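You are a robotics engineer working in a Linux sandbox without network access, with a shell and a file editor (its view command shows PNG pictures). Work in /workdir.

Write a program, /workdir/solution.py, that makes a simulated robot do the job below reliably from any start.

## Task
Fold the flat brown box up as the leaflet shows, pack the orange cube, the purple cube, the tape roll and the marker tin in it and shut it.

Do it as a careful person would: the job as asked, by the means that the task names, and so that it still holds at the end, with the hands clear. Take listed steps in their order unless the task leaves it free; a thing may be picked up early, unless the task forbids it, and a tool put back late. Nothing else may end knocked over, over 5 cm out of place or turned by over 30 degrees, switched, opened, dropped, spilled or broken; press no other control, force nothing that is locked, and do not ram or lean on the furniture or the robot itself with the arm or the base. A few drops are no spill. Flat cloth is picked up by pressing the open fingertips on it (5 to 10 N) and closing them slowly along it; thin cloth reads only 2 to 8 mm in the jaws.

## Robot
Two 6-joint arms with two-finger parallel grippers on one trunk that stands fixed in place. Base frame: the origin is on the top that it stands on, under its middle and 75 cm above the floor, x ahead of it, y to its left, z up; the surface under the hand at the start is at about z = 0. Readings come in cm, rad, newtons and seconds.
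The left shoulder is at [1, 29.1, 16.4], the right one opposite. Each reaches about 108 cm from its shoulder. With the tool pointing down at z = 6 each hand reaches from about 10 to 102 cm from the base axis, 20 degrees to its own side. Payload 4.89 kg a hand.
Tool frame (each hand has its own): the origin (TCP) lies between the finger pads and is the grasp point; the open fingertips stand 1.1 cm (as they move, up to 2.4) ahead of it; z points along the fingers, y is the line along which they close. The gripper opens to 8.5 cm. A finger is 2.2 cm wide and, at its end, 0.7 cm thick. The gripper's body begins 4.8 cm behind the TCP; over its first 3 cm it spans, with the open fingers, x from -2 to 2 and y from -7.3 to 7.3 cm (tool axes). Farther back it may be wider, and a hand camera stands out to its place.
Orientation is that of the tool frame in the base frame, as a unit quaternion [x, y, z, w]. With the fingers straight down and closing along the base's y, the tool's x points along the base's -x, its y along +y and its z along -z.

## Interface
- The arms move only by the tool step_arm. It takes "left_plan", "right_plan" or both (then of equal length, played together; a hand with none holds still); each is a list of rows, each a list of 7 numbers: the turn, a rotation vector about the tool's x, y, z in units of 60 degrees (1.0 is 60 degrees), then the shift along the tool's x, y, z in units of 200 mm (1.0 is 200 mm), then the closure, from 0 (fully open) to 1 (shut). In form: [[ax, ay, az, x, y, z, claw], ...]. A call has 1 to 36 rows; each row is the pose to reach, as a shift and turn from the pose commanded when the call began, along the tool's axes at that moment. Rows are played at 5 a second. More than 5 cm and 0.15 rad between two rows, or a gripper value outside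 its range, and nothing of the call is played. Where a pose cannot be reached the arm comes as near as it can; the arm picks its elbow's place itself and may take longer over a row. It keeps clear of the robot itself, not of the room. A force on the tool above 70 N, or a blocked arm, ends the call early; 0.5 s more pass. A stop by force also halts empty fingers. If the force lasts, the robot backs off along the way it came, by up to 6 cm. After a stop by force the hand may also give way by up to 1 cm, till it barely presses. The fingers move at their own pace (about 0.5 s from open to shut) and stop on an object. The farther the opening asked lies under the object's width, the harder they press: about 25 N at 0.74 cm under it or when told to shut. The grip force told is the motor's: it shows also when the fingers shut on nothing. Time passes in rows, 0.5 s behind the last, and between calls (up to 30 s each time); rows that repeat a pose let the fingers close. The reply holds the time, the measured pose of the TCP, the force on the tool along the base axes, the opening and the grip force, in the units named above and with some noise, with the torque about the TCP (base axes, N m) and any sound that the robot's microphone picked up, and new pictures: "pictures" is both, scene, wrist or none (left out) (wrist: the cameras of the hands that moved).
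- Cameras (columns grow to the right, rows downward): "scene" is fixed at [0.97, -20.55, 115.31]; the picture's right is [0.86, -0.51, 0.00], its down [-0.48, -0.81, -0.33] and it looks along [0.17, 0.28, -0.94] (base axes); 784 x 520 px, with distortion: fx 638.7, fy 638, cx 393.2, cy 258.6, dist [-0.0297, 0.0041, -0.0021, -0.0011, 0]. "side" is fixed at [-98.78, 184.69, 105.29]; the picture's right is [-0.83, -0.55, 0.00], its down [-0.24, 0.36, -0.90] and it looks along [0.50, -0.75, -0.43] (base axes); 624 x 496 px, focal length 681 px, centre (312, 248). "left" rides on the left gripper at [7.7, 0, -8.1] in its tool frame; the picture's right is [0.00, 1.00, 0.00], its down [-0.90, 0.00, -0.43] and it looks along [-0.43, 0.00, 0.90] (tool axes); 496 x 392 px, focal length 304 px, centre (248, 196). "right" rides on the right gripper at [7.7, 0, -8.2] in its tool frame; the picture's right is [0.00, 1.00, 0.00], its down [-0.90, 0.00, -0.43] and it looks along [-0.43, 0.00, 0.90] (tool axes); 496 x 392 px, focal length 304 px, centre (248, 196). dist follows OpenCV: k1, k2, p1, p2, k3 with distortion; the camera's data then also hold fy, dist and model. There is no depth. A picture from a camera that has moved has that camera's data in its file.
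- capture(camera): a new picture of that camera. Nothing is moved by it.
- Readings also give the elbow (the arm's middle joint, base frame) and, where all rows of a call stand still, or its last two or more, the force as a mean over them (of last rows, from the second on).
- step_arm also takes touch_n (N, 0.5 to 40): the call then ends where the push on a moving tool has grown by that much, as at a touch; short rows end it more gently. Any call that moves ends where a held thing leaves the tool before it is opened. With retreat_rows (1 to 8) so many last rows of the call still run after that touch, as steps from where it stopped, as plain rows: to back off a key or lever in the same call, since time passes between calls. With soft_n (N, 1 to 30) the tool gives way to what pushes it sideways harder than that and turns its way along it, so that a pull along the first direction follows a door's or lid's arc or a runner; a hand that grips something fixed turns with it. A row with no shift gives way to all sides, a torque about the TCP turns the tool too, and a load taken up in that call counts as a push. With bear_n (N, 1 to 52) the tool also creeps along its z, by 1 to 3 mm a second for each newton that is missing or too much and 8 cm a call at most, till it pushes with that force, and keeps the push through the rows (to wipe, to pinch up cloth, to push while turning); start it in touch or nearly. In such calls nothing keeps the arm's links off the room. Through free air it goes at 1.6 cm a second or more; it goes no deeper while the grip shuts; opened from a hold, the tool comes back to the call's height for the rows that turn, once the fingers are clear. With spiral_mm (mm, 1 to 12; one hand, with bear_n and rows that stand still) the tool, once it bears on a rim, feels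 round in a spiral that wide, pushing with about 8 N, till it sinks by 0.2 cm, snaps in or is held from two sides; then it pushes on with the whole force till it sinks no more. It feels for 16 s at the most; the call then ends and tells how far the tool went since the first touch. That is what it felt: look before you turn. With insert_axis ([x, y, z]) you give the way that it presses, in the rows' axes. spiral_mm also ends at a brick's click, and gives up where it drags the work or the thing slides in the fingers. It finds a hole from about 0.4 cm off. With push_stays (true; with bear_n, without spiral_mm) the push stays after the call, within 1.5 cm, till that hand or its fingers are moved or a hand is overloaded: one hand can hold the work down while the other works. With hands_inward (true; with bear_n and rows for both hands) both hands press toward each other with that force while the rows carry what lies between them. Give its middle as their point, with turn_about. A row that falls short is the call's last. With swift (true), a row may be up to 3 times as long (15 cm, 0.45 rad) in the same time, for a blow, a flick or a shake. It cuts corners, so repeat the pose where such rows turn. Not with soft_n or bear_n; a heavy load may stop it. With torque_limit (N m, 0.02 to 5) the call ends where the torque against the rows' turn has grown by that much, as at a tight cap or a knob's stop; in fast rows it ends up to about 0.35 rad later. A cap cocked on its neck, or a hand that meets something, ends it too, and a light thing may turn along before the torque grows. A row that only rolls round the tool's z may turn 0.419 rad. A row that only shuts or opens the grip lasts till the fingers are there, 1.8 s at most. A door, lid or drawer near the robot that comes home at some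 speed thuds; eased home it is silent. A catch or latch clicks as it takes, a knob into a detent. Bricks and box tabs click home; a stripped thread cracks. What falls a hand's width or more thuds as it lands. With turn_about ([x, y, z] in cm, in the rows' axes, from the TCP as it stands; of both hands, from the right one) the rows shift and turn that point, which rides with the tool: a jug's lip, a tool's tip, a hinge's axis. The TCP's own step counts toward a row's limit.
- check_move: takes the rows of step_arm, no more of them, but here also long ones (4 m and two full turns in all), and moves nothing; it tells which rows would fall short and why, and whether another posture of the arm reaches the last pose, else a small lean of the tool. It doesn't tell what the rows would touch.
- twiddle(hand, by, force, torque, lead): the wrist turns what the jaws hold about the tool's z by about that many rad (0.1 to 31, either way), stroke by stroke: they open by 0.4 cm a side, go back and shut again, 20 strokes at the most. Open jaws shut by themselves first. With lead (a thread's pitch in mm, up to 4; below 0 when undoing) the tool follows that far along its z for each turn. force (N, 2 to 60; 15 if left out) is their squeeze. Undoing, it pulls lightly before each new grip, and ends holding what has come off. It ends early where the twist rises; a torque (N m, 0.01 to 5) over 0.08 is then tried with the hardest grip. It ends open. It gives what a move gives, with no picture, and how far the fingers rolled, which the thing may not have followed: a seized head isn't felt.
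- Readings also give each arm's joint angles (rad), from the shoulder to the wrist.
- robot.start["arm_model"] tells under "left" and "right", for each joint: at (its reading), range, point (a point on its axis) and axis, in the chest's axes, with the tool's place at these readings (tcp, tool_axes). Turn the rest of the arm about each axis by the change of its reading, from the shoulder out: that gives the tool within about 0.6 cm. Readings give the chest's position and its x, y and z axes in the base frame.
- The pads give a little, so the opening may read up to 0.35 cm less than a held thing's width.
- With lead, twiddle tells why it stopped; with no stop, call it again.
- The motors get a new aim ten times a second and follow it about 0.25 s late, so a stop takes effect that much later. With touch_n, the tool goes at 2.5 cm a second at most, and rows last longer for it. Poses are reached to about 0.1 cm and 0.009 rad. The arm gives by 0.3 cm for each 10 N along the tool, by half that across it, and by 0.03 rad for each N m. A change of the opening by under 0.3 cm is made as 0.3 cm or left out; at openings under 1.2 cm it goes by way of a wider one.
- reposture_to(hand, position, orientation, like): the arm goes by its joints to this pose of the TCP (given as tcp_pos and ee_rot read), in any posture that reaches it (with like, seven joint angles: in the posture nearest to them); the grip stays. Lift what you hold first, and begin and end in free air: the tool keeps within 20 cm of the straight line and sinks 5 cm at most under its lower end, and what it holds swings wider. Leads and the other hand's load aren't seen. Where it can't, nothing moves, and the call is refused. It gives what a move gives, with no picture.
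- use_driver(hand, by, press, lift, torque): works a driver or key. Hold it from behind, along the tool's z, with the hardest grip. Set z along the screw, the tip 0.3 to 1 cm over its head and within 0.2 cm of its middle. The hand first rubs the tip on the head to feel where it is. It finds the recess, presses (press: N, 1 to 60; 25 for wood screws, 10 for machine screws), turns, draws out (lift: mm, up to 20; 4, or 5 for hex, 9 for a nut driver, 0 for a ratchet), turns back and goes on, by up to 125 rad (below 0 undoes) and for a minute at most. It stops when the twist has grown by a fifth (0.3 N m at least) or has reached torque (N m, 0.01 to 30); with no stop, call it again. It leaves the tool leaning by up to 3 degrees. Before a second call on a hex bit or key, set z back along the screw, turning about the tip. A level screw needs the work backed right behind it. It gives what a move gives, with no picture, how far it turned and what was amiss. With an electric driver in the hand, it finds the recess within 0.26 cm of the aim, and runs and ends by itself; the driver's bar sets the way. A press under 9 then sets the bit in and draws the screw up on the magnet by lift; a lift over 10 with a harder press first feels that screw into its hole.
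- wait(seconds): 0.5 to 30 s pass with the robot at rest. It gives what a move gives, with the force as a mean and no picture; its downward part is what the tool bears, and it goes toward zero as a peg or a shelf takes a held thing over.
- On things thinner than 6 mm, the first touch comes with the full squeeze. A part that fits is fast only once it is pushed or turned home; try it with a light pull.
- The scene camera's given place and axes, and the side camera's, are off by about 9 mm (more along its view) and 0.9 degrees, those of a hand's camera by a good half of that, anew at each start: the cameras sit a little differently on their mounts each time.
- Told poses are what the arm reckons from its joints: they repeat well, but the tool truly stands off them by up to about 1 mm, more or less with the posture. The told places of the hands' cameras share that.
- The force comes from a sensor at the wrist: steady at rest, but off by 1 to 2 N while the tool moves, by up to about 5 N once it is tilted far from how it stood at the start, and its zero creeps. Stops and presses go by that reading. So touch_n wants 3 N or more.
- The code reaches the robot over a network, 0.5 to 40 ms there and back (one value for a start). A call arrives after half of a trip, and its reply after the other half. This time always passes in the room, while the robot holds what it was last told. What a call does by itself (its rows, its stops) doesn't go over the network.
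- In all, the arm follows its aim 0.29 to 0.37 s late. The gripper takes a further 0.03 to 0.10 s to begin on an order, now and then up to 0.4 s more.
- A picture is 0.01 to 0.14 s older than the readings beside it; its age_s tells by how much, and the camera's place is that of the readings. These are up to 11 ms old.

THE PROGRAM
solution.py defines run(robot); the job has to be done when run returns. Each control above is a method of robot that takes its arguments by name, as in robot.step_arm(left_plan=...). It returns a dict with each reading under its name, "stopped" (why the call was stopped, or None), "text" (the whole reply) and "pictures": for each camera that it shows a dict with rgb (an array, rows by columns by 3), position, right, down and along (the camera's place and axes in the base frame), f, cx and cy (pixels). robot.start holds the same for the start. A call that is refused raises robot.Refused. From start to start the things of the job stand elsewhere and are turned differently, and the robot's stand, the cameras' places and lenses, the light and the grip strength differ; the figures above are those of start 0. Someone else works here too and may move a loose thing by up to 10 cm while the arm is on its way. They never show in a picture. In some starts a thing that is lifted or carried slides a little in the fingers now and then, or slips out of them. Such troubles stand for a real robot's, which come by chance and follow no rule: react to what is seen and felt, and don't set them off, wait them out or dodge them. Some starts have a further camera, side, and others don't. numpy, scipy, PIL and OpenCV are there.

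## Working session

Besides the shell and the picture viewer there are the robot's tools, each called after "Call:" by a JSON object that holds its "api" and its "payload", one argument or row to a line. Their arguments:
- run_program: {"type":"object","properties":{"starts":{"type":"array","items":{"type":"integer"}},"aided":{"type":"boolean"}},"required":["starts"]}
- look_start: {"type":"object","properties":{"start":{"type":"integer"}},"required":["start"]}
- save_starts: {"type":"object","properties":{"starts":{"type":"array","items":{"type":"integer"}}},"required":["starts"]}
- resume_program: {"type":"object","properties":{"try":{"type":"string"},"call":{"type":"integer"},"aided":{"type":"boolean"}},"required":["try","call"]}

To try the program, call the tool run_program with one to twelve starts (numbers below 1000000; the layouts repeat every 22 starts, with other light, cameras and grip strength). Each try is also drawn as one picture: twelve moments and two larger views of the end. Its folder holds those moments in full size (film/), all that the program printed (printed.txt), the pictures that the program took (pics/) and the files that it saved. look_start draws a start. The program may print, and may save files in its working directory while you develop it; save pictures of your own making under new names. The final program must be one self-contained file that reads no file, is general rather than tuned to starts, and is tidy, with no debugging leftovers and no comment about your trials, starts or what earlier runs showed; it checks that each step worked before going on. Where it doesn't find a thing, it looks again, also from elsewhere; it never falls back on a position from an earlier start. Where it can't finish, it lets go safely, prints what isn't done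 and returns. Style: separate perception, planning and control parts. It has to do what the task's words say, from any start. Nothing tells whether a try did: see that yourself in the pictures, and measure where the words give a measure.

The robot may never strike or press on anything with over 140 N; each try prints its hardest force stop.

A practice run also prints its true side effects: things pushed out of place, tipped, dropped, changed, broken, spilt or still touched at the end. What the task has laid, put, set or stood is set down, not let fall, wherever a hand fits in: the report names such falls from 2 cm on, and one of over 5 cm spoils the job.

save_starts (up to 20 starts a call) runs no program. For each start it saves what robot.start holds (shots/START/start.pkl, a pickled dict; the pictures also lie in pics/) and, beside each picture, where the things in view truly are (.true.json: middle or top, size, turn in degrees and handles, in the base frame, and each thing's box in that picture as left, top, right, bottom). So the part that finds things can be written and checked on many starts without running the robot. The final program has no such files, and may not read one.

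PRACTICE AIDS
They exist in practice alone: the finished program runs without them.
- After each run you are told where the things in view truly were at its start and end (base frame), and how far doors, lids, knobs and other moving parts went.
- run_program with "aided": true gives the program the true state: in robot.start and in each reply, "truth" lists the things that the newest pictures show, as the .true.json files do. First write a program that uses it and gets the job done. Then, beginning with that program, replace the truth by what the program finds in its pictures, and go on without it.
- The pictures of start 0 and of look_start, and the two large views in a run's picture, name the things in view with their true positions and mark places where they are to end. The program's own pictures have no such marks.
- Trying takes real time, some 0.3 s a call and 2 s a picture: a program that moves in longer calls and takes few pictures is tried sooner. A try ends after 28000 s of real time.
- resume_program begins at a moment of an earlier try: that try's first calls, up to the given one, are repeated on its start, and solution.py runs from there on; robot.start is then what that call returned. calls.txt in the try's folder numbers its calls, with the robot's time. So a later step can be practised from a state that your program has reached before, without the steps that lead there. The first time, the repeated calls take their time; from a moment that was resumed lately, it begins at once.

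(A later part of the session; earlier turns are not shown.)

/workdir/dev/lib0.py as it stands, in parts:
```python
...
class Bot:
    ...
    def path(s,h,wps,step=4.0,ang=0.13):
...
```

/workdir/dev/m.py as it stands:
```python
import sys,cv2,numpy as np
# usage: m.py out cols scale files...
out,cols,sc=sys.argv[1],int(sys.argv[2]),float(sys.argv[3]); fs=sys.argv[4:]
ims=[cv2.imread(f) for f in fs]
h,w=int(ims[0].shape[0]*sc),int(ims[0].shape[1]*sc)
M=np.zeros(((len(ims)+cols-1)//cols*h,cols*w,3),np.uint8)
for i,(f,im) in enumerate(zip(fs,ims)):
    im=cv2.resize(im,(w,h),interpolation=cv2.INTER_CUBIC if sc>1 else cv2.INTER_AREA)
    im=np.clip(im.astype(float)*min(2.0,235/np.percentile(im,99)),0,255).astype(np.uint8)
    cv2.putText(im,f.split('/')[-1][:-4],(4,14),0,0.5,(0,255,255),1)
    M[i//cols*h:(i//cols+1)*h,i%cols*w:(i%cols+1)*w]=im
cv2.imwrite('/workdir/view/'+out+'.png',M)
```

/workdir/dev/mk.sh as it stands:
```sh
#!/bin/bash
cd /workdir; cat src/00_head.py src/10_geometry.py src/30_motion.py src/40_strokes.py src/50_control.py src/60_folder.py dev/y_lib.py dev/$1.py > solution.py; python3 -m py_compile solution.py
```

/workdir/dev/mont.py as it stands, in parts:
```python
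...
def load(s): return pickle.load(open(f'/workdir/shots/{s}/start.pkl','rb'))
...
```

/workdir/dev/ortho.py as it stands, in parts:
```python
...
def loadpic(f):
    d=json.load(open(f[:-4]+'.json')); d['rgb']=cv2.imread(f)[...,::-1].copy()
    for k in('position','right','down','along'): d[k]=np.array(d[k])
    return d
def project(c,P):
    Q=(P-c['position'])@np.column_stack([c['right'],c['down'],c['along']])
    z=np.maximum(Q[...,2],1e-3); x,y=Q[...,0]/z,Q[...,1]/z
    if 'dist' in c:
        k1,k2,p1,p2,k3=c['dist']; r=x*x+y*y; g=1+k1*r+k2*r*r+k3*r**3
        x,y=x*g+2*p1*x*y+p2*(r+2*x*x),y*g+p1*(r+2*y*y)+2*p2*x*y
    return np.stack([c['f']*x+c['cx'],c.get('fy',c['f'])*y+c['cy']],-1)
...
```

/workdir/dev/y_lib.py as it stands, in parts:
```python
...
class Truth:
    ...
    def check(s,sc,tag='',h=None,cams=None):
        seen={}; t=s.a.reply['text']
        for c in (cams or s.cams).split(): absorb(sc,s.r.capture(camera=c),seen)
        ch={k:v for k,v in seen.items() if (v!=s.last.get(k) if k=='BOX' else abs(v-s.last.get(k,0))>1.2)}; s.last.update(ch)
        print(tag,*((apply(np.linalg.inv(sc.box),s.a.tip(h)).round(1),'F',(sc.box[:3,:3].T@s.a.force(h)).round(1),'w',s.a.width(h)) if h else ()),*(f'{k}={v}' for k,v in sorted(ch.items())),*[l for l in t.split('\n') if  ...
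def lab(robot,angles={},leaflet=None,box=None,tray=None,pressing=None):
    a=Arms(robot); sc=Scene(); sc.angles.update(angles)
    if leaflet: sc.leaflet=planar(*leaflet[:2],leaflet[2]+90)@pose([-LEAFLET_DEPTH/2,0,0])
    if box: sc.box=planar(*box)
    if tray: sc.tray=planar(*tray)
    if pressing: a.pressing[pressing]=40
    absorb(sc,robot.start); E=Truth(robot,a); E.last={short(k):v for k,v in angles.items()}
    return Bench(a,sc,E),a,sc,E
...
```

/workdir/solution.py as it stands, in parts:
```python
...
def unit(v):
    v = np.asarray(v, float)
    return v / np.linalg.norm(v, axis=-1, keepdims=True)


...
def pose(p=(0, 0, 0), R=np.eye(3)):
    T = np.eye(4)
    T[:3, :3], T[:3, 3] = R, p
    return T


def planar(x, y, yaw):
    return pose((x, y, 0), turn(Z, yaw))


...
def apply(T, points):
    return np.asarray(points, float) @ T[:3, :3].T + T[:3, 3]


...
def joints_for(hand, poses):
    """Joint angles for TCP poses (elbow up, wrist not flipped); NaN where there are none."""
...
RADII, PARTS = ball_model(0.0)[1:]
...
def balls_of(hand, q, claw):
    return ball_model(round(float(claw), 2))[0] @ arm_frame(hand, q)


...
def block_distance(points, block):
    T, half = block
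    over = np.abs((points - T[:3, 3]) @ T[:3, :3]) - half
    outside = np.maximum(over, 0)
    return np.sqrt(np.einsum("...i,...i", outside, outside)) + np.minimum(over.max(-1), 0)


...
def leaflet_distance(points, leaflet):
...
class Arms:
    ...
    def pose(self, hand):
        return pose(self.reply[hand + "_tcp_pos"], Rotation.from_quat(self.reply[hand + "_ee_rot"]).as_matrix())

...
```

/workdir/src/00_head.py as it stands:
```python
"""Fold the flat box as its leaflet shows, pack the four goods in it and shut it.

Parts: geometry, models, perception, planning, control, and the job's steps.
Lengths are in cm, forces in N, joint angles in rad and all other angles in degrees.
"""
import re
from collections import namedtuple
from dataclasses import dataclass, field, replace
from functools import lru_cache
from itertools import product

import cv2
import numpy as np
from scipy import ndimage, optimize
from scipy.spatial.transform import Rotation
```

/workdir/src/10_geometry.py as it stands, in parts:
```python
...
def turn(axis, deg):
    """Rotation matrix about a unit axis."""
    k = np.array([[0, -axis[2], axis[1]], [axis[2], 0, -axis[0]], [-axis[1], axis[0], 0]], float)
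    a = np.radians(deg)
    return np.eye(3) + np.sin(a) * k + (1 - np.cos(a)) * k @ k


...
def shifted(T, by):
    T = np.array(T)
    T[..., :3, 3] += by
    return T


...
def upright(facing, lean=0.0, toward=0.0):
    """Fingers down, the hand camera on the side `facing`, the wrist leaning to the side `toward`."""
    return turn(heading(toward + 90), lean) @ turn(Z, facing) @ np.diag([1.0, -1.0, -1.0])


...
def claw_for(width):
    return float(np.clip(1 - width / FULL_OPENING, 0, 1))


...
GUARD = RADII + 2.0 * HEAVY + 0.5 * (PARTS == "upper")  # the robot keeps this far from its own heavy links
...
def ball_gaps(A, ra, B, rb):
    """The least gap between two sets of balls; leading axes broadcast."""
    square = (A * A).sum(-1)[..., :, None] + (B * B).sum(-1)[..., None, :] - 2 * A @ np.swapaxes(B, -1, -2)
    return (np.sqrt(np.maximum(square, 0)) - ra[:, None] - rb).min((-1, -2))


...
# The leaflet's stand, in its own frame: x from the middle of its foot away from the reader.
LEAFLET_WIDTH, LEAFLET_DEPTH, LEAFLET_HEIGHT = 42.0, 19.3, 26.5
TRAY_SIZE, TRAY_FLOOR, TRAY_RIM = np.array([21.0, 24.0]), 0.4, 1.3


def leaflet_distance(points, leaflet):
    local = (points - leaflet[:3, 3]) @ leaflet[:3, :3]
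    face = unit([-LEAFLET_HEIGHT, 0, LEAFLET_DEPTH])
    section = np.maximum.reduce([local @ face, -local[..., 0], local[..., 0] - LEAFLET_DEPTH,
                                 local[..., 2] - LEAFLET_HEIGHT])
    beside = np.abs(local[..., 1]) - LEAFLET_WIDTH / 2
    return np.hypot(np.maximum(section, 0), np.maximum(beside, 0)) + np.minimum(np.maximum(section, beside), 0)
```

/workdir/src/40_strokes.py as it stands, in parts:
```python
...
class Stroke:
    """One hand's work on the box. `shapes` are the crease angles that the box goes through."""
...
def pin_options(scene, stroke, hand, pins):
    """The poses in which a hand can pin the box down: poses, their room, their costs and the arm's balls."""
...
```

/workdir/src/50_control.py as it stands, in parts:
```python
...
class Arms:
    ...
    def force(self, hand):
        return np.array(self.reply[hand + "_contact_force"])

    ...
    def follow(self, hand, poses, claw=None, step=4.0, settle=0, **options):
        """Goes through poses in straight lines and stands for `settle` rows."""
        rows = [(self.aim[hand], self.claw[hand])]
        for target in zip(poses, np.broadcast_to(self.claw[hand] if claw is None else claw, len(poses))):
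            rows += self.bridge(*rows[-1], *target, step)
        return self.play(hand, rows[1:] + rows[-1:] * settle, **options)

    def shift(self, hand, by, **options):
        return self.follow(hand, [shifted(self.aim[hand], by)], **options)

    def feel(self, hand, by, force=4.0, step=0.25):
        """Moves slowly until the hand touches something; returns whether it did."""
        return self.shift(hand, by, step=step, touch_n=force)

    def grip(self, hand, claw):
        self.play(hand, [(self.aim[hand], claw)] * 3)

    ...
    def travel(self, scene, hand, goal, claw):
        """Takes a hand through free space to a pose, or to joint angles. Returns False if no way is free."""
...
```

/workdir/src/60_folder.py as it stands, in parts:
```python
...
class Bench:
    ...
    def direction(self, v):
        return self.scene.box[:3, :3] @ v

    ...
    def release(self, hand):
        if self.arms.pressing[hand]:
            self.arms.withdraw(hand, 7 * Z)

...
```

View /workdir/view/b.png

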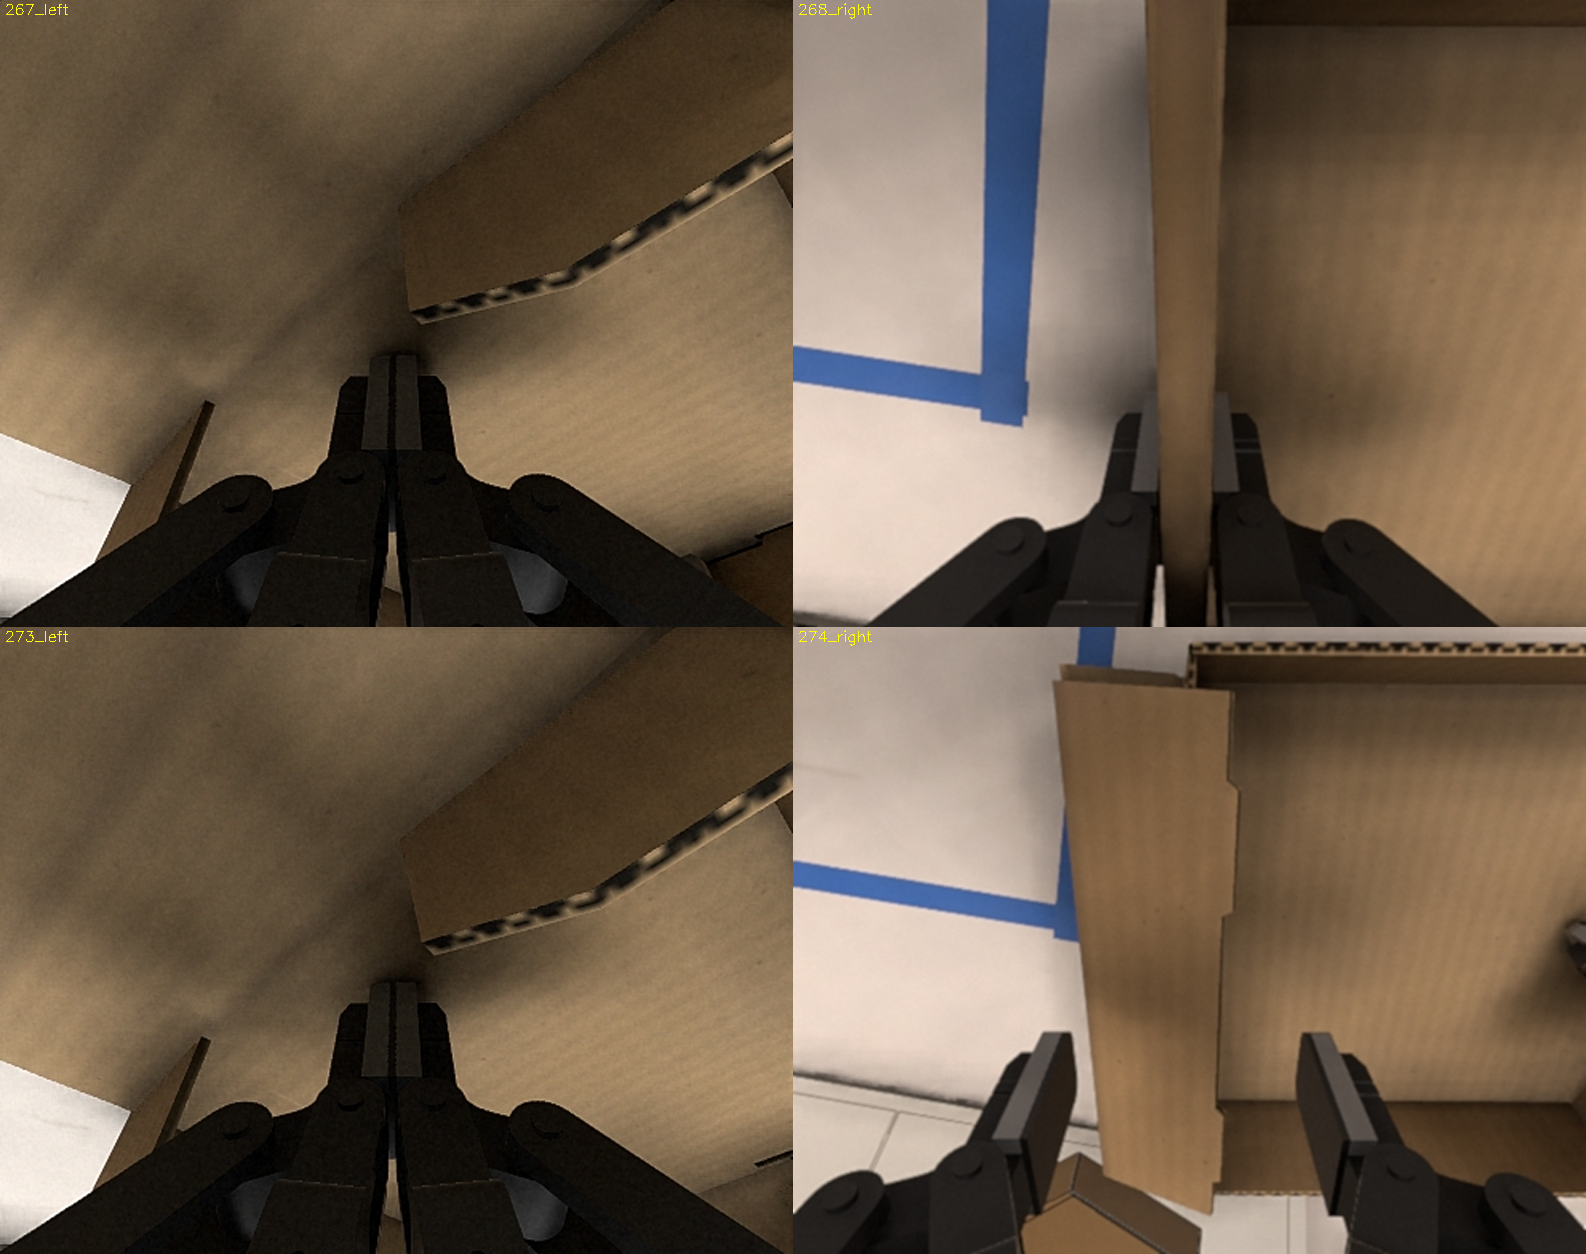

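```bash
cd /workdir && cat > dev/x6.py <<'EOF'
def run(robot):
    ang={'right side':87,'left side':87,'right front ear':90,'left front ear':90,'right back ear':83,'left back ear':85,'front':90,'inner':121,'rim':58}
    B,a,sc,E=lab(robot,ang,(49.2,-23,-90),(28,-.7,11),pressing='left'); h='right'; R=upright(180); a.claw[h]=1.0
    a.shift(h,B.direction([0,.15,0]),step=.2,settle=2); a.grip(h,claw_for(1.25)); E.check(sc,f'loose',h)
    st=Stroke('shut','lid',[],1.0,(),[ang])
    poses,room,costs,balls=pin_options(sc,st,'left',[(7.8,-9.55,5.6),(-7.8,-9.55,5.6)])
    ap=ball_gaps(balls,GUARD,a.balls(h),GUARD); s=np.minimum(np.minimum(ap,room),3)-.3*costs; j=np.argmax(s); print(poses[j],room[j],ap[j])
    B.release('left'); T=sc.box@poses[j]
    print(a.travel(sc,'left',shifted(T,4*Z),1.0)); a.follow('left',[shifted(T,.7*Z)],step=2)
    print(a.feel('left',-1.5*Z)); E.check(sc,'touch','left')
    for k in range(7):
        a.shift('left',-.25*Z,step=.2,settle=2); E.check(sc,f'down{k}','left'); print([l for l in a.reply['text'].split('\n') if not l.startswith(('left_','right','chest','time'))])
        if abs(a.force('left')[2])>40: break
    a.grip(h,1.0); E.check(sc,f'pinch',h); print([l for l in a.reply['text'].split('\n') if not l.startswith(('left_','right','chest','time'))])
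    a.shift('left',6*Z); E.check(sc,f'off',h)
    a.grip(h,.5); E.check(sc,f'open',h)
    a.shift(h,9*Z); E.check(sc,f'up',h)
EOF
dev/mk.sh x6
```

```text
(no output)
```

Call:
{"api": "resume_program", "payload": {
  "try": "029_start11",
  "call": 210,
  "aided": true
}}

```text
start 11: the program ran to its end; ended at 325 s after 43 calls; force stops 0; side effects: none; picture: runs/032_start11/film.png
truly, at the start (base frame, cm): flat brown box middle [9.6, -22.1, 0.2], turned 10.0 degrees; orange cube middle [13.2, -61.8, 2.1], turned -40.0 degrees; flat brown box inside top [9.6, -22.0, 0.3], turned 10.0 degrees; purple cube middle [19.5, -68.7, 2.1], turned -52.0 degrees; tape roll middle [5.4, -68.9, 1.4], turned -47.0 degrees; marker tin middle [11.8, -75.8, 1.9], turned -47.0 degrees; flat box leaflet middle [49.2, -23.0, 13.3], turned -90.0 degrees; small white box middle [48.1, 10.1, 3.4], turned -90.0 degrees; mailer box lid middle [74.0, -39.7, 7.5], turned to -0.0 degrees (shut 0.0, open 125.0); violet test lamp middle [43.6, -83.6, 4.2], turned 142.0 degrees; flat brown box right back ear middle [19.1, -7.8, 0.2], turned to 0.0 degrees (shut 90.0, open 0.0); large mailer box middle [77.2, -39.8, 4.1], turned -91.0 degrees; flat brown box right side middle [21.3, -20.0, 0.2], turned to 0.0 degrees (shut 90.0, open 0.0); test lamp switch middle [41.7, -86.1, 3.0], turned to 7.0 degrees (shut -7.0, open 7.0); flat brown box right lid wing middle [15.9, 4.1, 0.2], turned to 0.0 degrees (shut 90.0, open 0.0); flat brown box right front ear middle [23.5, -32.3, 0.2], turned to -0.0 degrees (shut 90.0, open 0.0)
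truly, at the end (base frame, cm): flat brown box middle [28.0, -0.7, 0.2], turned 11.0 degrees; orange cube middle [13.2, -61.8, 2.1], turned -40.0 degrees; flat brown box inside top [28.0, -0.6, 0.3], turned 11.0 degrees; purple cube middle [19.5, -68.7, 2.1], turned -52.0 degrees; tape roll middle [5.4, -68.9, 1.4], turned -47.0 degrees; marker tin middle [11.8, -75.8, 1.9], turned -47.0 degrees; flat brown box inner wall middle [30.1, -11.1, 5.4], turned to 73.4 degrees (shut 90.0, open 0.0); flat brown box wall top middle [30.5, -13.4, 4.4], turned to 39.5 degrees (shut 90.0, open 0.0); flat brown box right front ear middle [36.5, -9.1, 2.9], turned to 83.5 degrees (shut 90.0, open 0.0); flat brown box front wall middle [30.2, -12.0, 2.1], turned to 52.0 degrees (shut 90.0, open 0.0); flat brown box left front ear middle [23.3, -11.7, 2.9], turned to 85.0 degrees (shut 90.0, open 0.0); flat brown box right side middle [37.4, 1.2, 2.7], turned to 85.1 degrees (shut 90.0, open 0.0); flat brown box left side middle [18.6, -2.6, 2.7], turned to 85.0 degrees (shut 90.0, open 0.0); flat box leaflet middle [50.8, -22.8, 13.3], turned -93.0 degrees; flat brown box right back ear middle [32.8, 10.4, 2.9], turned to 82.3 degrees (shut 90.0, open 0.0); small white box middle [48.1, 10.1, 3.4], turned -90.0 degrees
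truly, parts that move: mailer box lid turns from 0 (shut) to 125 (open) degrees: -0 at the start, -0 to -0 on the way, -0 at the end; flat brown box right back ear turns from 90 (shut) to 0 (open) degrees: 0 at the start, 0 to 82.7 on the way, 82.3 at the end; flat brown box right side turns from 90 (shut) to 0 (open) degrees: 0 at the start, 0 to 88.4 on the way, 85.1 at the end; test lamp switch turns from -7 (shut) to 7 (open) degrees: 7 at the start, 7 to 7 on the way, 7 at the end; flat brown box right lid wing turns from 90 (shut) to 0 (open) degrees: 0 at the start, 0 to 0 on the way, 0 at the end; flat brown box right front ear turns from 90 (shut) to 0 (open) degrees: -0 at the start, -0 to 89.8 on the way, 83.5 at the end; flat brown box inner wall turns from 90 (shut) to 0 (open) degrees: 121.5 at the start, 73.4 to 121.5 on the way, 73.4 at the end; flat brown box front wall turns from 90 (shut) to 0 (open) degrees: 90.6 at the start, 52 to 90.6 on the way, 52 at the end
loose [-0.  -9.5  1.4] F [ 0.4  3.4 -2.4] w 1.27 BOX=(28.0, -0.6, 0.1, 11.0, 0) inner=119.6 rim=55.2
[[ 0.65  0.71 -0.29  8.48]
 [ 0.65 -0.71 -0.29 -8.87]
 [-0.41  0.   -0.91  7.76]
 [ 0.    0.    0.    1.  ]] 2.991762013451683 2.2936356472726698
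True
True
touch [ 7.9 -9.3  5.8] F [-0.7  1.2  2.1] w 0.0 BOX=(28.0, -0.8, 0.2, 11.0, 0) rim=53.4
down0 [ 7.9 -9.3  5.7] F [-1.7  0.7  6.3] w 0.0
["left joints allow a turn about the tool's z of: [1.396, -4.538]"]
down1 [ 7.8 -9.4  5.7] F [-2.7  1.9 11.2] w 0.0
["left joints allow a turn about the tool's z of: [1.396, -4.538]"]
down2 [ 7.8 -9.3  5.6] F [-4.3  1.6 17.1] w 0.0 BOX=(28.1, -0.8, 0.2, 11.0, 0) inner=118.1 rim=55.1
["left joints allow a turn about the tool's z of: [1.396, -4.538]"]
down3 [ 7.8 -9.4  5.6] F [-3.2  2.8 20.4] w 0.0 BOX=(28.1, -0.8, 0.2, 11.0, 1)
["left joints allow a turn about the tool's z of: [1.396, -4.538]"]
down4 [ 8.  -9.2  5.5] F [-4.   5.3 24.9] w 0.0 BOX=(28.1, -0.8, 0.3, 10.0, 1) Lside=88.3 Rside=88.3 inner=104.6 rim=70.2
["left joints allow a turn about the tool's z of: [1.396, -4.538]"]
down5 [ 7.9 -9.3  5.5] F [-5.1  5.5 30.4] w 0.0 BOX=(28.2, -0.7, 0.3, 10.0, 1)
["left joints allow a turn about the tool's z of: [1.396, -4.538]"]
down6 [ 7.9 -9.3  5.4] F [-6.1  4.5 34.9] w 0.0
["left joints allow a turn about the tool's z of: [1.396, -4.538]"]
pinch [ 0.  -9.6  1.4] F [ 1.5 -3.9 -0.2] w 0.96 BOX=(28.3, -0.6, 0.3, 9.0, 1) inner=108.3 rim=71.9
[]
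off [ 0.  -9.6  1.5] F [-0.3  0.6  0. ] w 0.96 BOX=(28.0, -0.6, 0.2, 11.0, 0)
open [-0.  -9.3  1.7] F [0.1 1.1 1.4] w 4.25 BOX=(28.1, -0.9, 0.2, 11.0, 0) front=87.5 inner=97.6 rim=52.8
up [-0.1 -9.5 10.7] F [ 0.5  0.8 -0.6] w 4.25 BOX=(28.0, -0.7, 0.2, 11.0, 0) LFE=85.0 Lside=85.0 RFE=83.5 Rside=85.1 front=52.0 inner=73.4 rim=39.5
```

```bash
cd /workdir && ls runs/032_start11/film/; python3 dev/m.py b 3 0.8 $(ls runs/032_start11/film/*.png | sed -n '2p;3p;4p;6p;9p;12p'); cat runs/032_start11/calls.txt | sed -n 211,226p
```

```text
00_300s.png
01_300s.png
02_300s.png
03_317s.png
04_317s.png
05_317s.png
06_317s.png
07_317s.png
08_317s.png
09_325s.png
10_325s.png
11_325s.png
211 301.8 s step_arm
212 303.2 s step_arm
213 303.2 s capture
214 303.2 s capture
215 304.9 s step_arm
216 306.9 s step_arm
217 307.9 s step_arm
218 309.4 s step_arm
219 309.4 s capture
220 309.5 s capture
221 310.9 s step_arm
222 310.9 s capture
223 311.0 s capture
224 312.4 s step_arm
225 312.4 s capture
226 312.4 s capture
```

View /workdir/view/b.png

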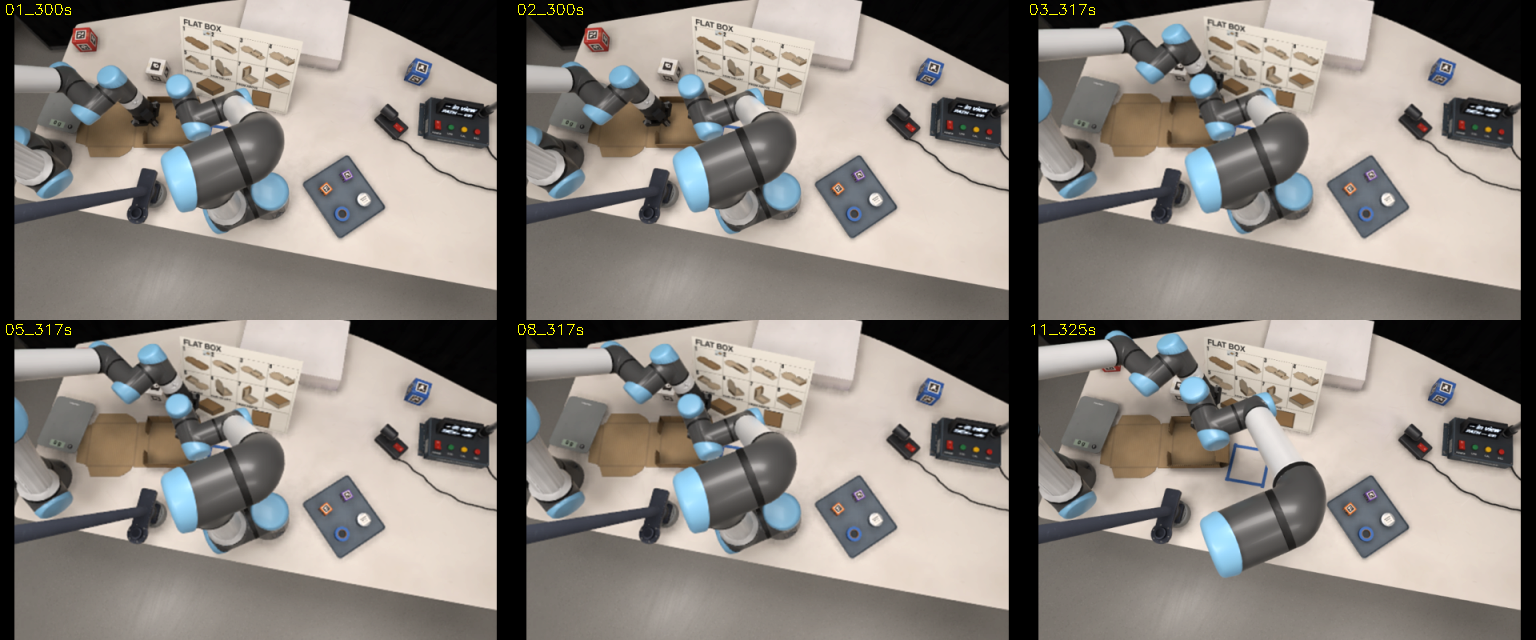

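```bash
cd /workdir && cat > dev/t8.py <<'EOF'
import json,glob
exec(open('solution.py').read())
def tool(f):
    d=json.load(open(f)); return d
for f in sorted(glob.glob('runs/032_start11/pics/*left.json'))[:4]:
    d=json.load(open(f)); C=np.column_stack([d['right'],d['down'],d['along']])
    Ct=np.array([[0,1,0],[-.9026,0,-.4305],[-.4305,0,.9026]]).T
    R=C@Ct.T; p=np.array(d['position'])-R@[7.7,0,-8.1]; T=pose(p,R)
    b=balls_of('left',joints_for('left',T),1.0)
    for L in [(49.2,-23,-90),(50.8,-22.8,-93)]:
        lf=planar(*L[:2],L[2]+90)@pose([-9.65,0,0])
        dw=leaflet_distance(b,lf)-RADII; db=block_distance(b,(lf@pose([9.65,0,13.25]),np.array([9.65,21,13.25])))-RADII
        i=dw.argmin(); j=db.argmin()
        print(f[-13:],p.round(1),L,'wedge',dw[i].round(1),PARTS[i],apply(np.linalg.inv(lf),b[i]).round(1),'box',db[j].round(1),PARTS[j],apply(np.linalg.inv(lf),b[j]).round(1),RADII[j])
EOF
python3 dev/t8.py; ls shots/*/pics/*side.png | head -20; python3 -c "
import json
for t in json.load(open('/workdir/shots/0/pics/000_scene.true.json')):
    if 'leaf' in str(t.get('name')): print(t)
" 2>&1 | head
```

```text
253_left.json [27.   6.4  2.8] (49.2, -23, -90) wedge 11.8 hand [-7.8 27.8  9.3] box 8.5 hand [-7.8 27.8  9.3] 1.8
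253_left.json [27.   6.4  2.8] (50.8, -22.8, -93) wedge 13.5 hand [-10.8  26.5   9.3] box 10.4 hand [-10.8  26.5   9.3] 1.8
259_left.json [38.1 -7.7  7.9] (49.2, -23, -90) wedge 3.0 hand [ 4.1 14.7 13.9] box -5.9 hand [ 4.1 14.7 13.9] 1.8
259_left.json [38.1 -7.7  7.9] (50.8, -22.8, -93) wedge 4.9 hand [ 1.9 24.  13. ] box -3.7 wrist [ 0.4 21.4 26.3] 4.1
262_left.json [38.1 -7.7  7.8] (49.2, -23, -90) wedge 3.0 hand [ 4.2 14.7 13.9] box -6.0 hand [ 4.2 14.7 13.9] 1.8
262_left.json [38.1 -7.7  7.8] (50.8, -22.8, -93) wedge 4.9 hand [ 1.9 24.  12.9] box -3.7 wrist [ 0.4 21.4 26.3] 4.1
265_left.json [38.1 -7.8  7.8] (49.2, -23, -90) wedge 3.0 hand [ 4.2 14.7 13.8] box -6.0 hand [ 4.2 14.7 13.8] 1.8
265_left.json [38.1 -7.8  7.8] (50.8, -22.8, -93) wedge 4.8 hand [ 2.  24.  12.8] box -3.7 wrist [ 0.4 21.4 26.2] 4.1
shots/0/pics/000_side.png
shots/1/pics/000_side.png
shots/10/pics/000_side.png
shots/11/pics/000_side.png
shots/12/pics/000_side.png
shots/13/pics/000_side.png
shots/14/pics/000_side.png
shots/15/pics/000_side.png
shots/16/pics/000_side.png
shots/17/pics/000_side.png
shots/18/pics/000_side.png
shots/19/pics/000_side.png
shots/2/pics/000_side.png
shots/3/pics/000_side.png
shots/4/pics/000_side.png
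shots/5/pics/000_side.png
shots/6/pics/000_side.png
shots/7/pics/000_side.png
shots/8/pics/000_side.png
shots/9/pics/000_side.png
Traceback (most recent call last):
  File "<string>", line 4, in <module>
    if 'leaf' in str(t.get('name')): print(t)
                     ^^^^^
AttributeError: 'str' object has no attribute 'get'
```

```bash
cd /workdir && cat > dev/t9.py <<'EOF'
import json,sys
sys.path.insert(0,'dev')
from ortho import *
exec(open('solution.py').read())
ims=[]
for s in (0,3,5,9,11,15):
    c=loadpic(f'shots/{s}/pics/000_side.png'); tr=json.load(open(f'shots/{s}/pics/000_side.true.json'))
    tr=[v for v in tr.values() if isinstance(v,list)][0]
    t=[t for t in tr if 'leaf' in t['name']]
    if not t: continue
    t=t[0]; print(s,t)
    lf=planar(*t['centre'][:2],t['yaw']+90)@pose([-9.65,0,0])
    P=apply(lf,[(0,21,0),(19.3,21,26.5),(19.3,-21,26.5),(0,-21,0),(0,21,0),(19.3,21,0),(19.3,21,26.5)])
    uv=project(c,P); m=uv.mean(0); k=4
    x0,y0=int(m[0]-60),int(m[1]-50)
    im=cv2.warpAffine(c['rgb'],np.float32([[k,0,-k*x0],[0,k,-k*y0]]),(480,440),flags=cv2.INTER_CUBIC)
    cv2.polylines(im,[((uv-[x0,y0]-.5)*k).astype(np.int32)],False,(255,0,0),1); ims.append(im)
while len(ims)<6: ims.append(ims[0]*0)
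cv2.imwrite('view/b.png',np.vstack([np.hstack(ims[:3]),np.hstack(ims[3:])])[...,::-1])
EOF
python3 dev/t9.py
```

```text
0 {'name': 'flat box leaflet', 'centre': [50.2, 22.2, 13.3], 'size': [42.0, 19.3, 26.5], 'yaw': -89.0, 'tilt': 0, 'foot_top_z': [0.0, 26.5], 'box': [152, 165, 270, 285]}
3 {'name': 'flat box leaflet', 'centre': [40.3, -17.3, 13.3], 'size': [42.0, 19.3, 26.5], 'yaw': -96.0, 'tilt': 0, 'foot_top_z': [0.0, 26.5], 'box': [286, 162, 417, 278]}
5 {'name': 'flat box leaflet', 'centre': [51.5, 14.0, 13.3], 'size': [42.0, 19.3, 26.5], 'yaw': -88.0, 'tilt': 0, 'foot_top_z': [0.0, 26.5], 'box': [391, 150, 624, 442]}
9 {'name': 'flat box leaflet', 'centre': [40.9, 11.4, 13.3], 'size': [42.0, 19.3, 26.5], 'yaw': -97.0, 'tilt': 0, 'foot_top_z': [0.0, 26.5], 'box': [219, 173, 336, 287]}
11 {'name': 'flat box leaflet', 'centre': [49.2, -23.0, 13.3], 'size': [42.0, 19.3, 26.5], 'yaw': -90.0, 'tilt': 0, 'foot_top_z': [0.0, 26.5], 'box': [43, 82, 232, 267]}
15 {'name': 'flat box leaflet', 'centre': [41.2, 19.2, 13.3], 'size': [42.0, 19.3, 26.5], 'yaw': -104.0, 'tilt': 0, 'foot_top_z': [0.0, 26.5], 'box': [232, 169, 359, 302]}
```

View /workdir/view/b.png

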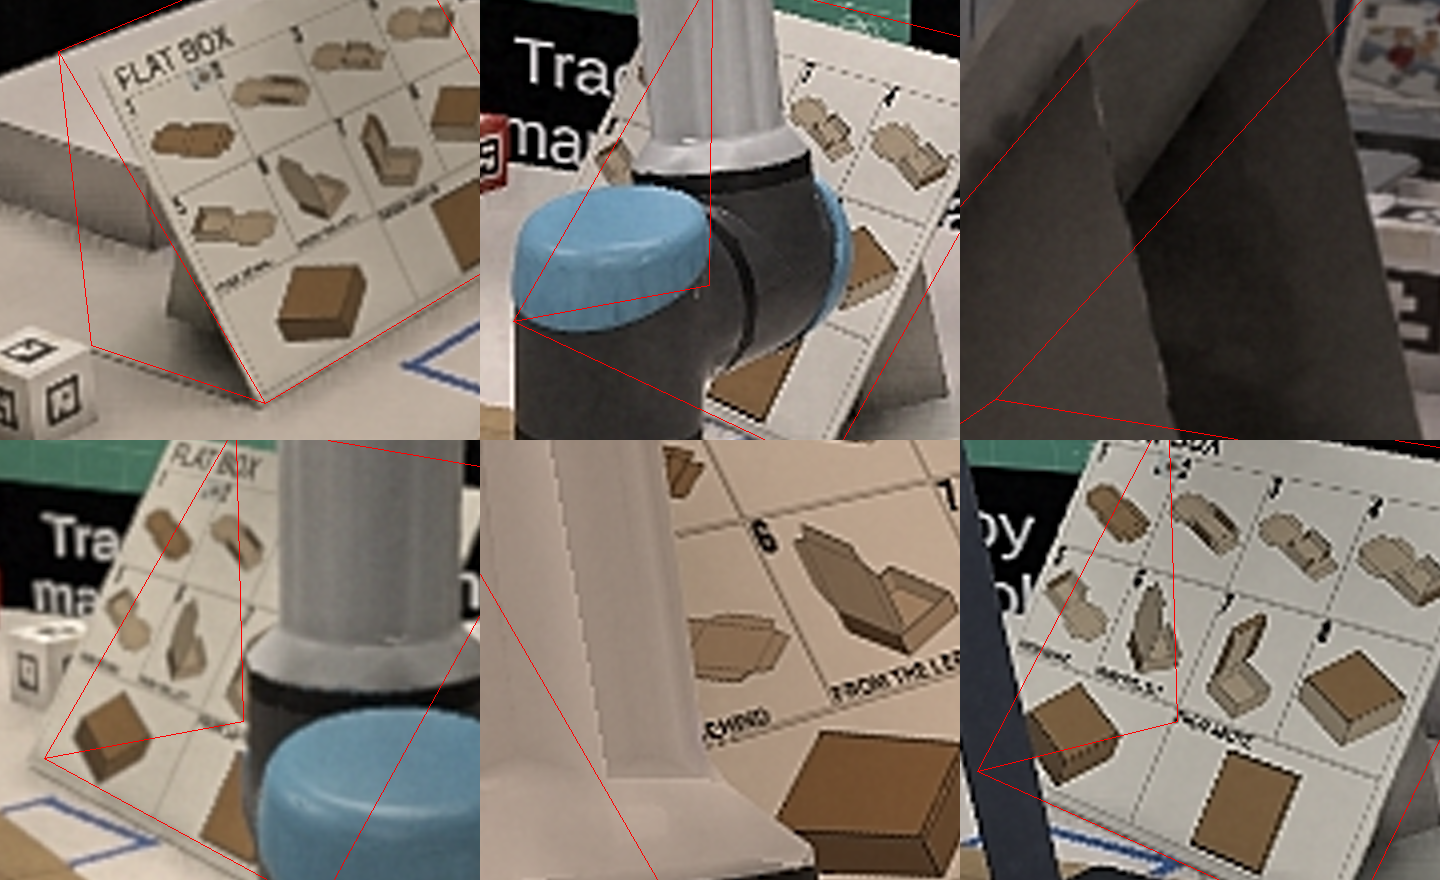

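```bash
cd /workdir && cat > dev/t9.py <<'EOF'
import json,sys
sys.path.insert(0,'dev')
from ortho import *
exec(open('solution.py').read())
ims=[]; tilt=np.radians(float(sys.argv[1])); 
for s in range(20):
  for cam in ('scene','side','left','right'):
    c=loadpic(f'shots/{s}/pics/000_{cam}.png'); tr=json.load(open(f'shots/{s}/pics/000_{cam}.true.json'))
    tr=[v for v in tr.values() if isinstance(v,list)][0]
    t=[t for t in tr if 'leaf' in t['name']]
    if not t: continue
    t=t[0]
    lf=planar(*t['centre'][:2],t['yaw']+90)@pose([-9.65,0,0])
    U,V=np.meshgrid(np.arange(25,-25,-1/6),np.arange(34,-4,-1/6))
    P=apply(lf,np.stack([V*np.sin(tilt),U,V*np.cos(tilt)],-1))
    uv=project(c,P).astype(np.float32)-.5
    ins=((uv>0)&(uv<c['rgb'].shape[1::-1])).all(-1).mean()
    n=apply(lf,[-np.cos(tilt),0,np.sin(tilt)])-lf[:3,3]
    if ins<.85 or n@unit(c['position']-lf[:3,3])<.35: continue
    im=cv2.remap(c['rgb'],uv[...,0],uv[...,1],cv2.INTER_CUBIC)
    if (im[30:200,30:270].mean(-1)>100).mean()<.55: continue
    L=26.5/np.cos(tilt)
    cv2.rectangle(im,(24,int((34-L)*6)),(276,204),(255,0,0),1); cv2.putText(im,f'{s}{cam}',(2,12),0,.45,(0,255,0),1); ims.append(im)
print(len(ims)); ims=ims[:20]
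while len(ims)<20: ims.append(ims[0]*0)
cv2.imwrite('view/b.png',np.vstack([np.hstack(ims[i:i+5]) for i in range(0,20,5)])[...,::-1])
EOF
python3 dev/t9.py 25
```

```text
27
```

View /workdir/view/b.png

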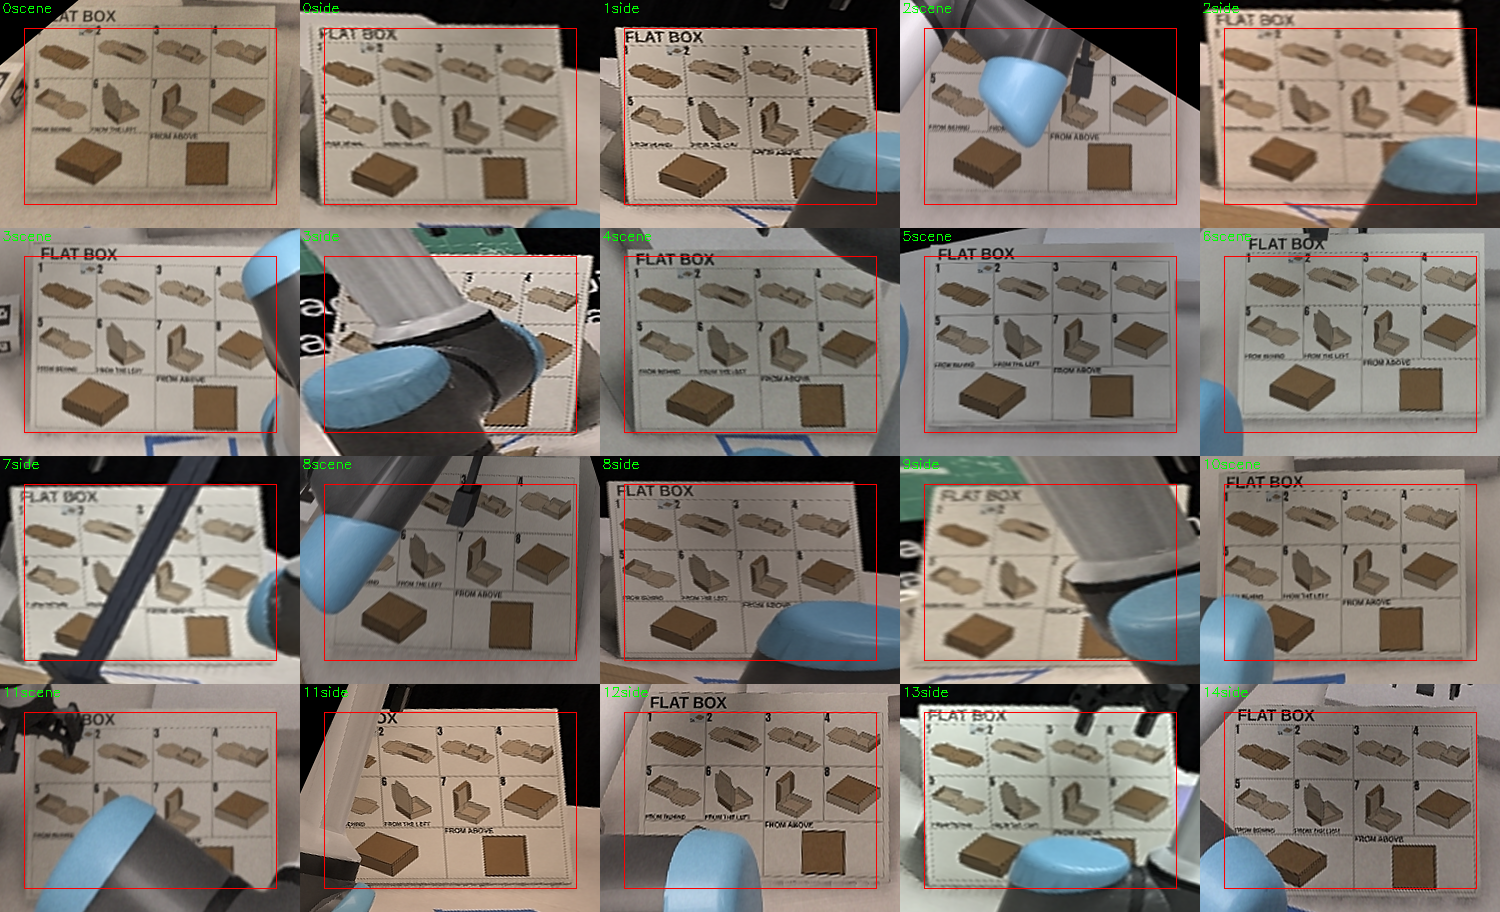

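```bash
cd /workdir && python3 dev/t9.py 30
```

```text
28
```

View /workdir/view/b.png

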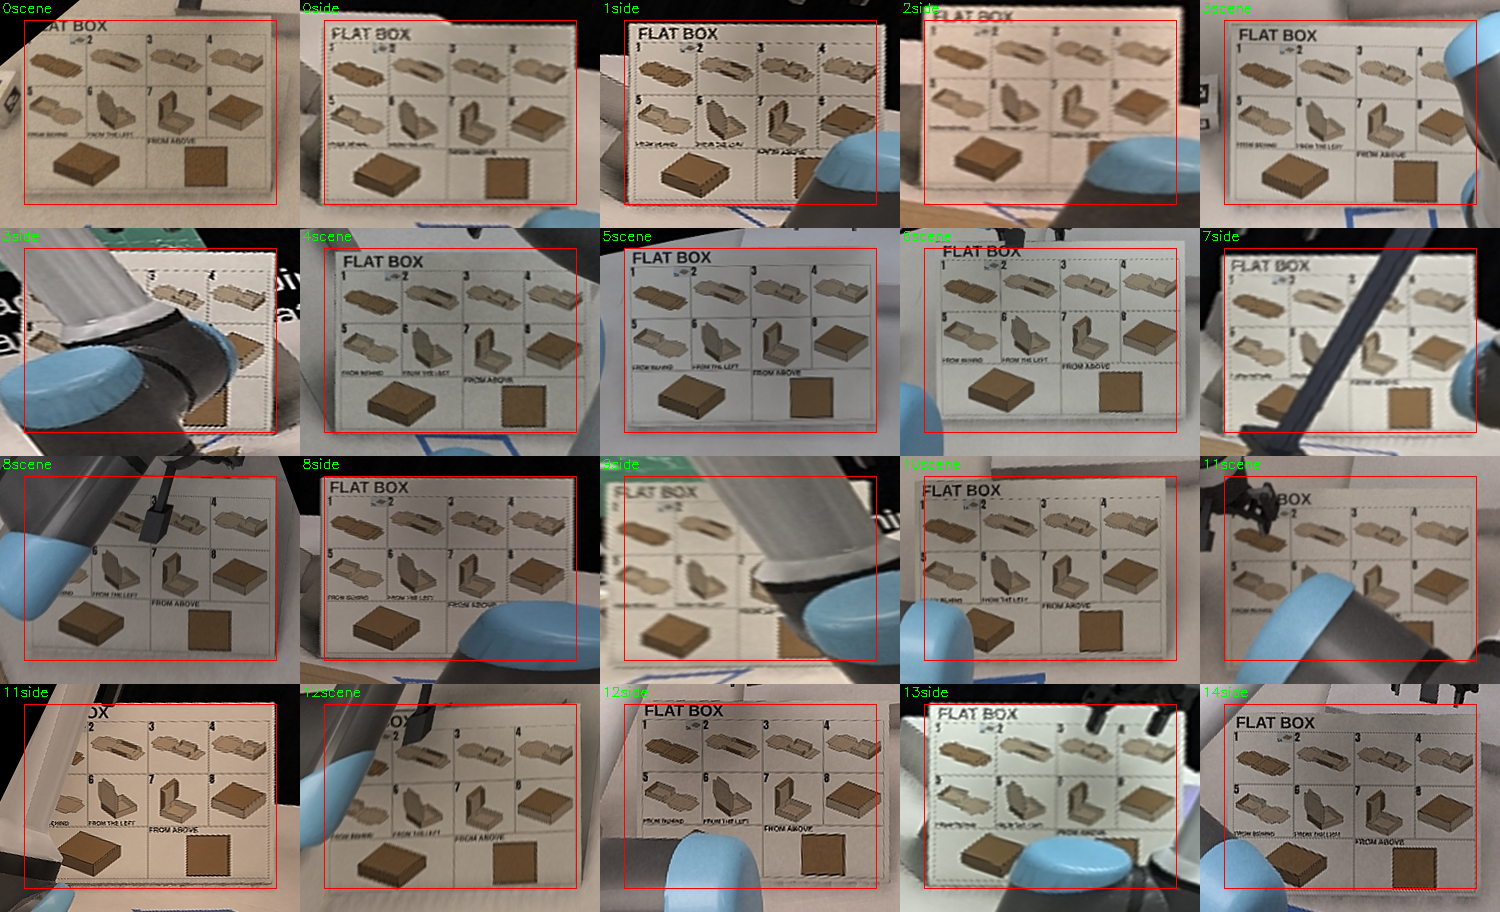

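```bash
cd /workdir && python3 - <<'EOF'
s=open('src/10_geometry.py').read()
s=s.replace("LEAFLET_WIDTH, LEAFLET_DEPTH, LEAFLET_HEIGHT = 42.0, 19.3, 26.5\n","LEAFLET_WIDTH, LEAFLET_DEPTH, LEAFLET_HEIGHT = 42.0, 19.3, 26.5\nLEAFLET_UP, LEAFLET_FACE = turn(Y, 30) @ Z, turn(Y, 30) @ -X\n")
s=s.replace("    face = unit([-LEAFLET_HEIGHT, 0, LEAFLET_DEPTH])\n    section = np.maximum.reduce([local @ face,","    section = np.maximum.reduce([local @ LEAFLET_FACE,")
open('src/10_geometry.py','w').write(s)
EOF
dev/mk.sh x6; cat > dev/t8.py <<'EOF'
import json,glob
exec(open('solution.py').read())
def tcp(f):
    d=json.load(open(f)); C=np.column_stack([d['right'],d['down'],d['along']])
    Ct=np.array([[0,1,0],[-.9026,0,-.4305],[-.4305,0,.9026]]).T
    R=C@Ct.T; return pose(np.array(d['position'])-R@[7.7,0,-8.1],R)
A=shifted(tcp('runs/032_start11/pics/253_left.json'),7*Z); B=shifted(tcp('runs/032_start11/pics/259_left.json'),4*Z)
lf=planar(49.2,-23,0)@pose([-9.65,0,0])
print(LEAFLET_UP,LEAFLET_FACE)
for q in list(np.linspace(joints_for('left',A),joints_for('left',B),8))+[joints_for('left',shifted(B,-4*Z))]:
    b=balls_of('left',q,1.0); dw=leaflet_distance(b,lf)-RADII; i=dw.argmin(); print(dw[i].round(1),PARTS[i],apply(np.linalg.inv(lf),b[i]).round(1))
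EOF
python3 dev/t8.py; python3 dev/m.py b 3 1.0 runs/032_start11/pics/2{59,62,77}_left.png runs/032_start11/pics/2{54,60,78}_right.png
```

```text
[0.5  0.   0.87] [-0.87  0.    0.5 ]
14.6 hand [-7.8 27.8 16.3]
12.7 hand [-6.  25.9 16.8]
10.9 hand [-4.3 24.  17.3]
9.3 hand [-2.5 22.2 17.6]
7.8 hand [-0.8 20.3 17.9]
6.4 hand [ 0.9 18.4 18. ]
5.0 hand [ 2.5 16.6 18. ]
3.6 hand [ 4.1 14.7 17.9]
1.6 hand [ 4.1 14.7 13.9][ WARN:0@0.018] global loadsave.cpp:275 findDecoder imread_('runs/032_start11/pics/277_left.png'): can't open/read file: check file path/integrity
[ WARN:0@0.033] global loadsave.cpp:275 findDecoder imread_('runs/032_start11/pics/278_right.png'): can't open/read file: check file path/integrity
Traceback (most recent call last):
  File "/workdir/dev/m.py", line 8, in <module>
    im=cv2.resize(im,(w,h),interpolation=cv2.INTER_CUBIC if sc>1 else cv2.INTER_AREA)
cv2.error: OpenCV(4.12.0) /io/opencv/modules/imgproc/src/resize.cpp:4208: error: (-215:Assertion failed) !ssize.empty() in function 'resize'
```

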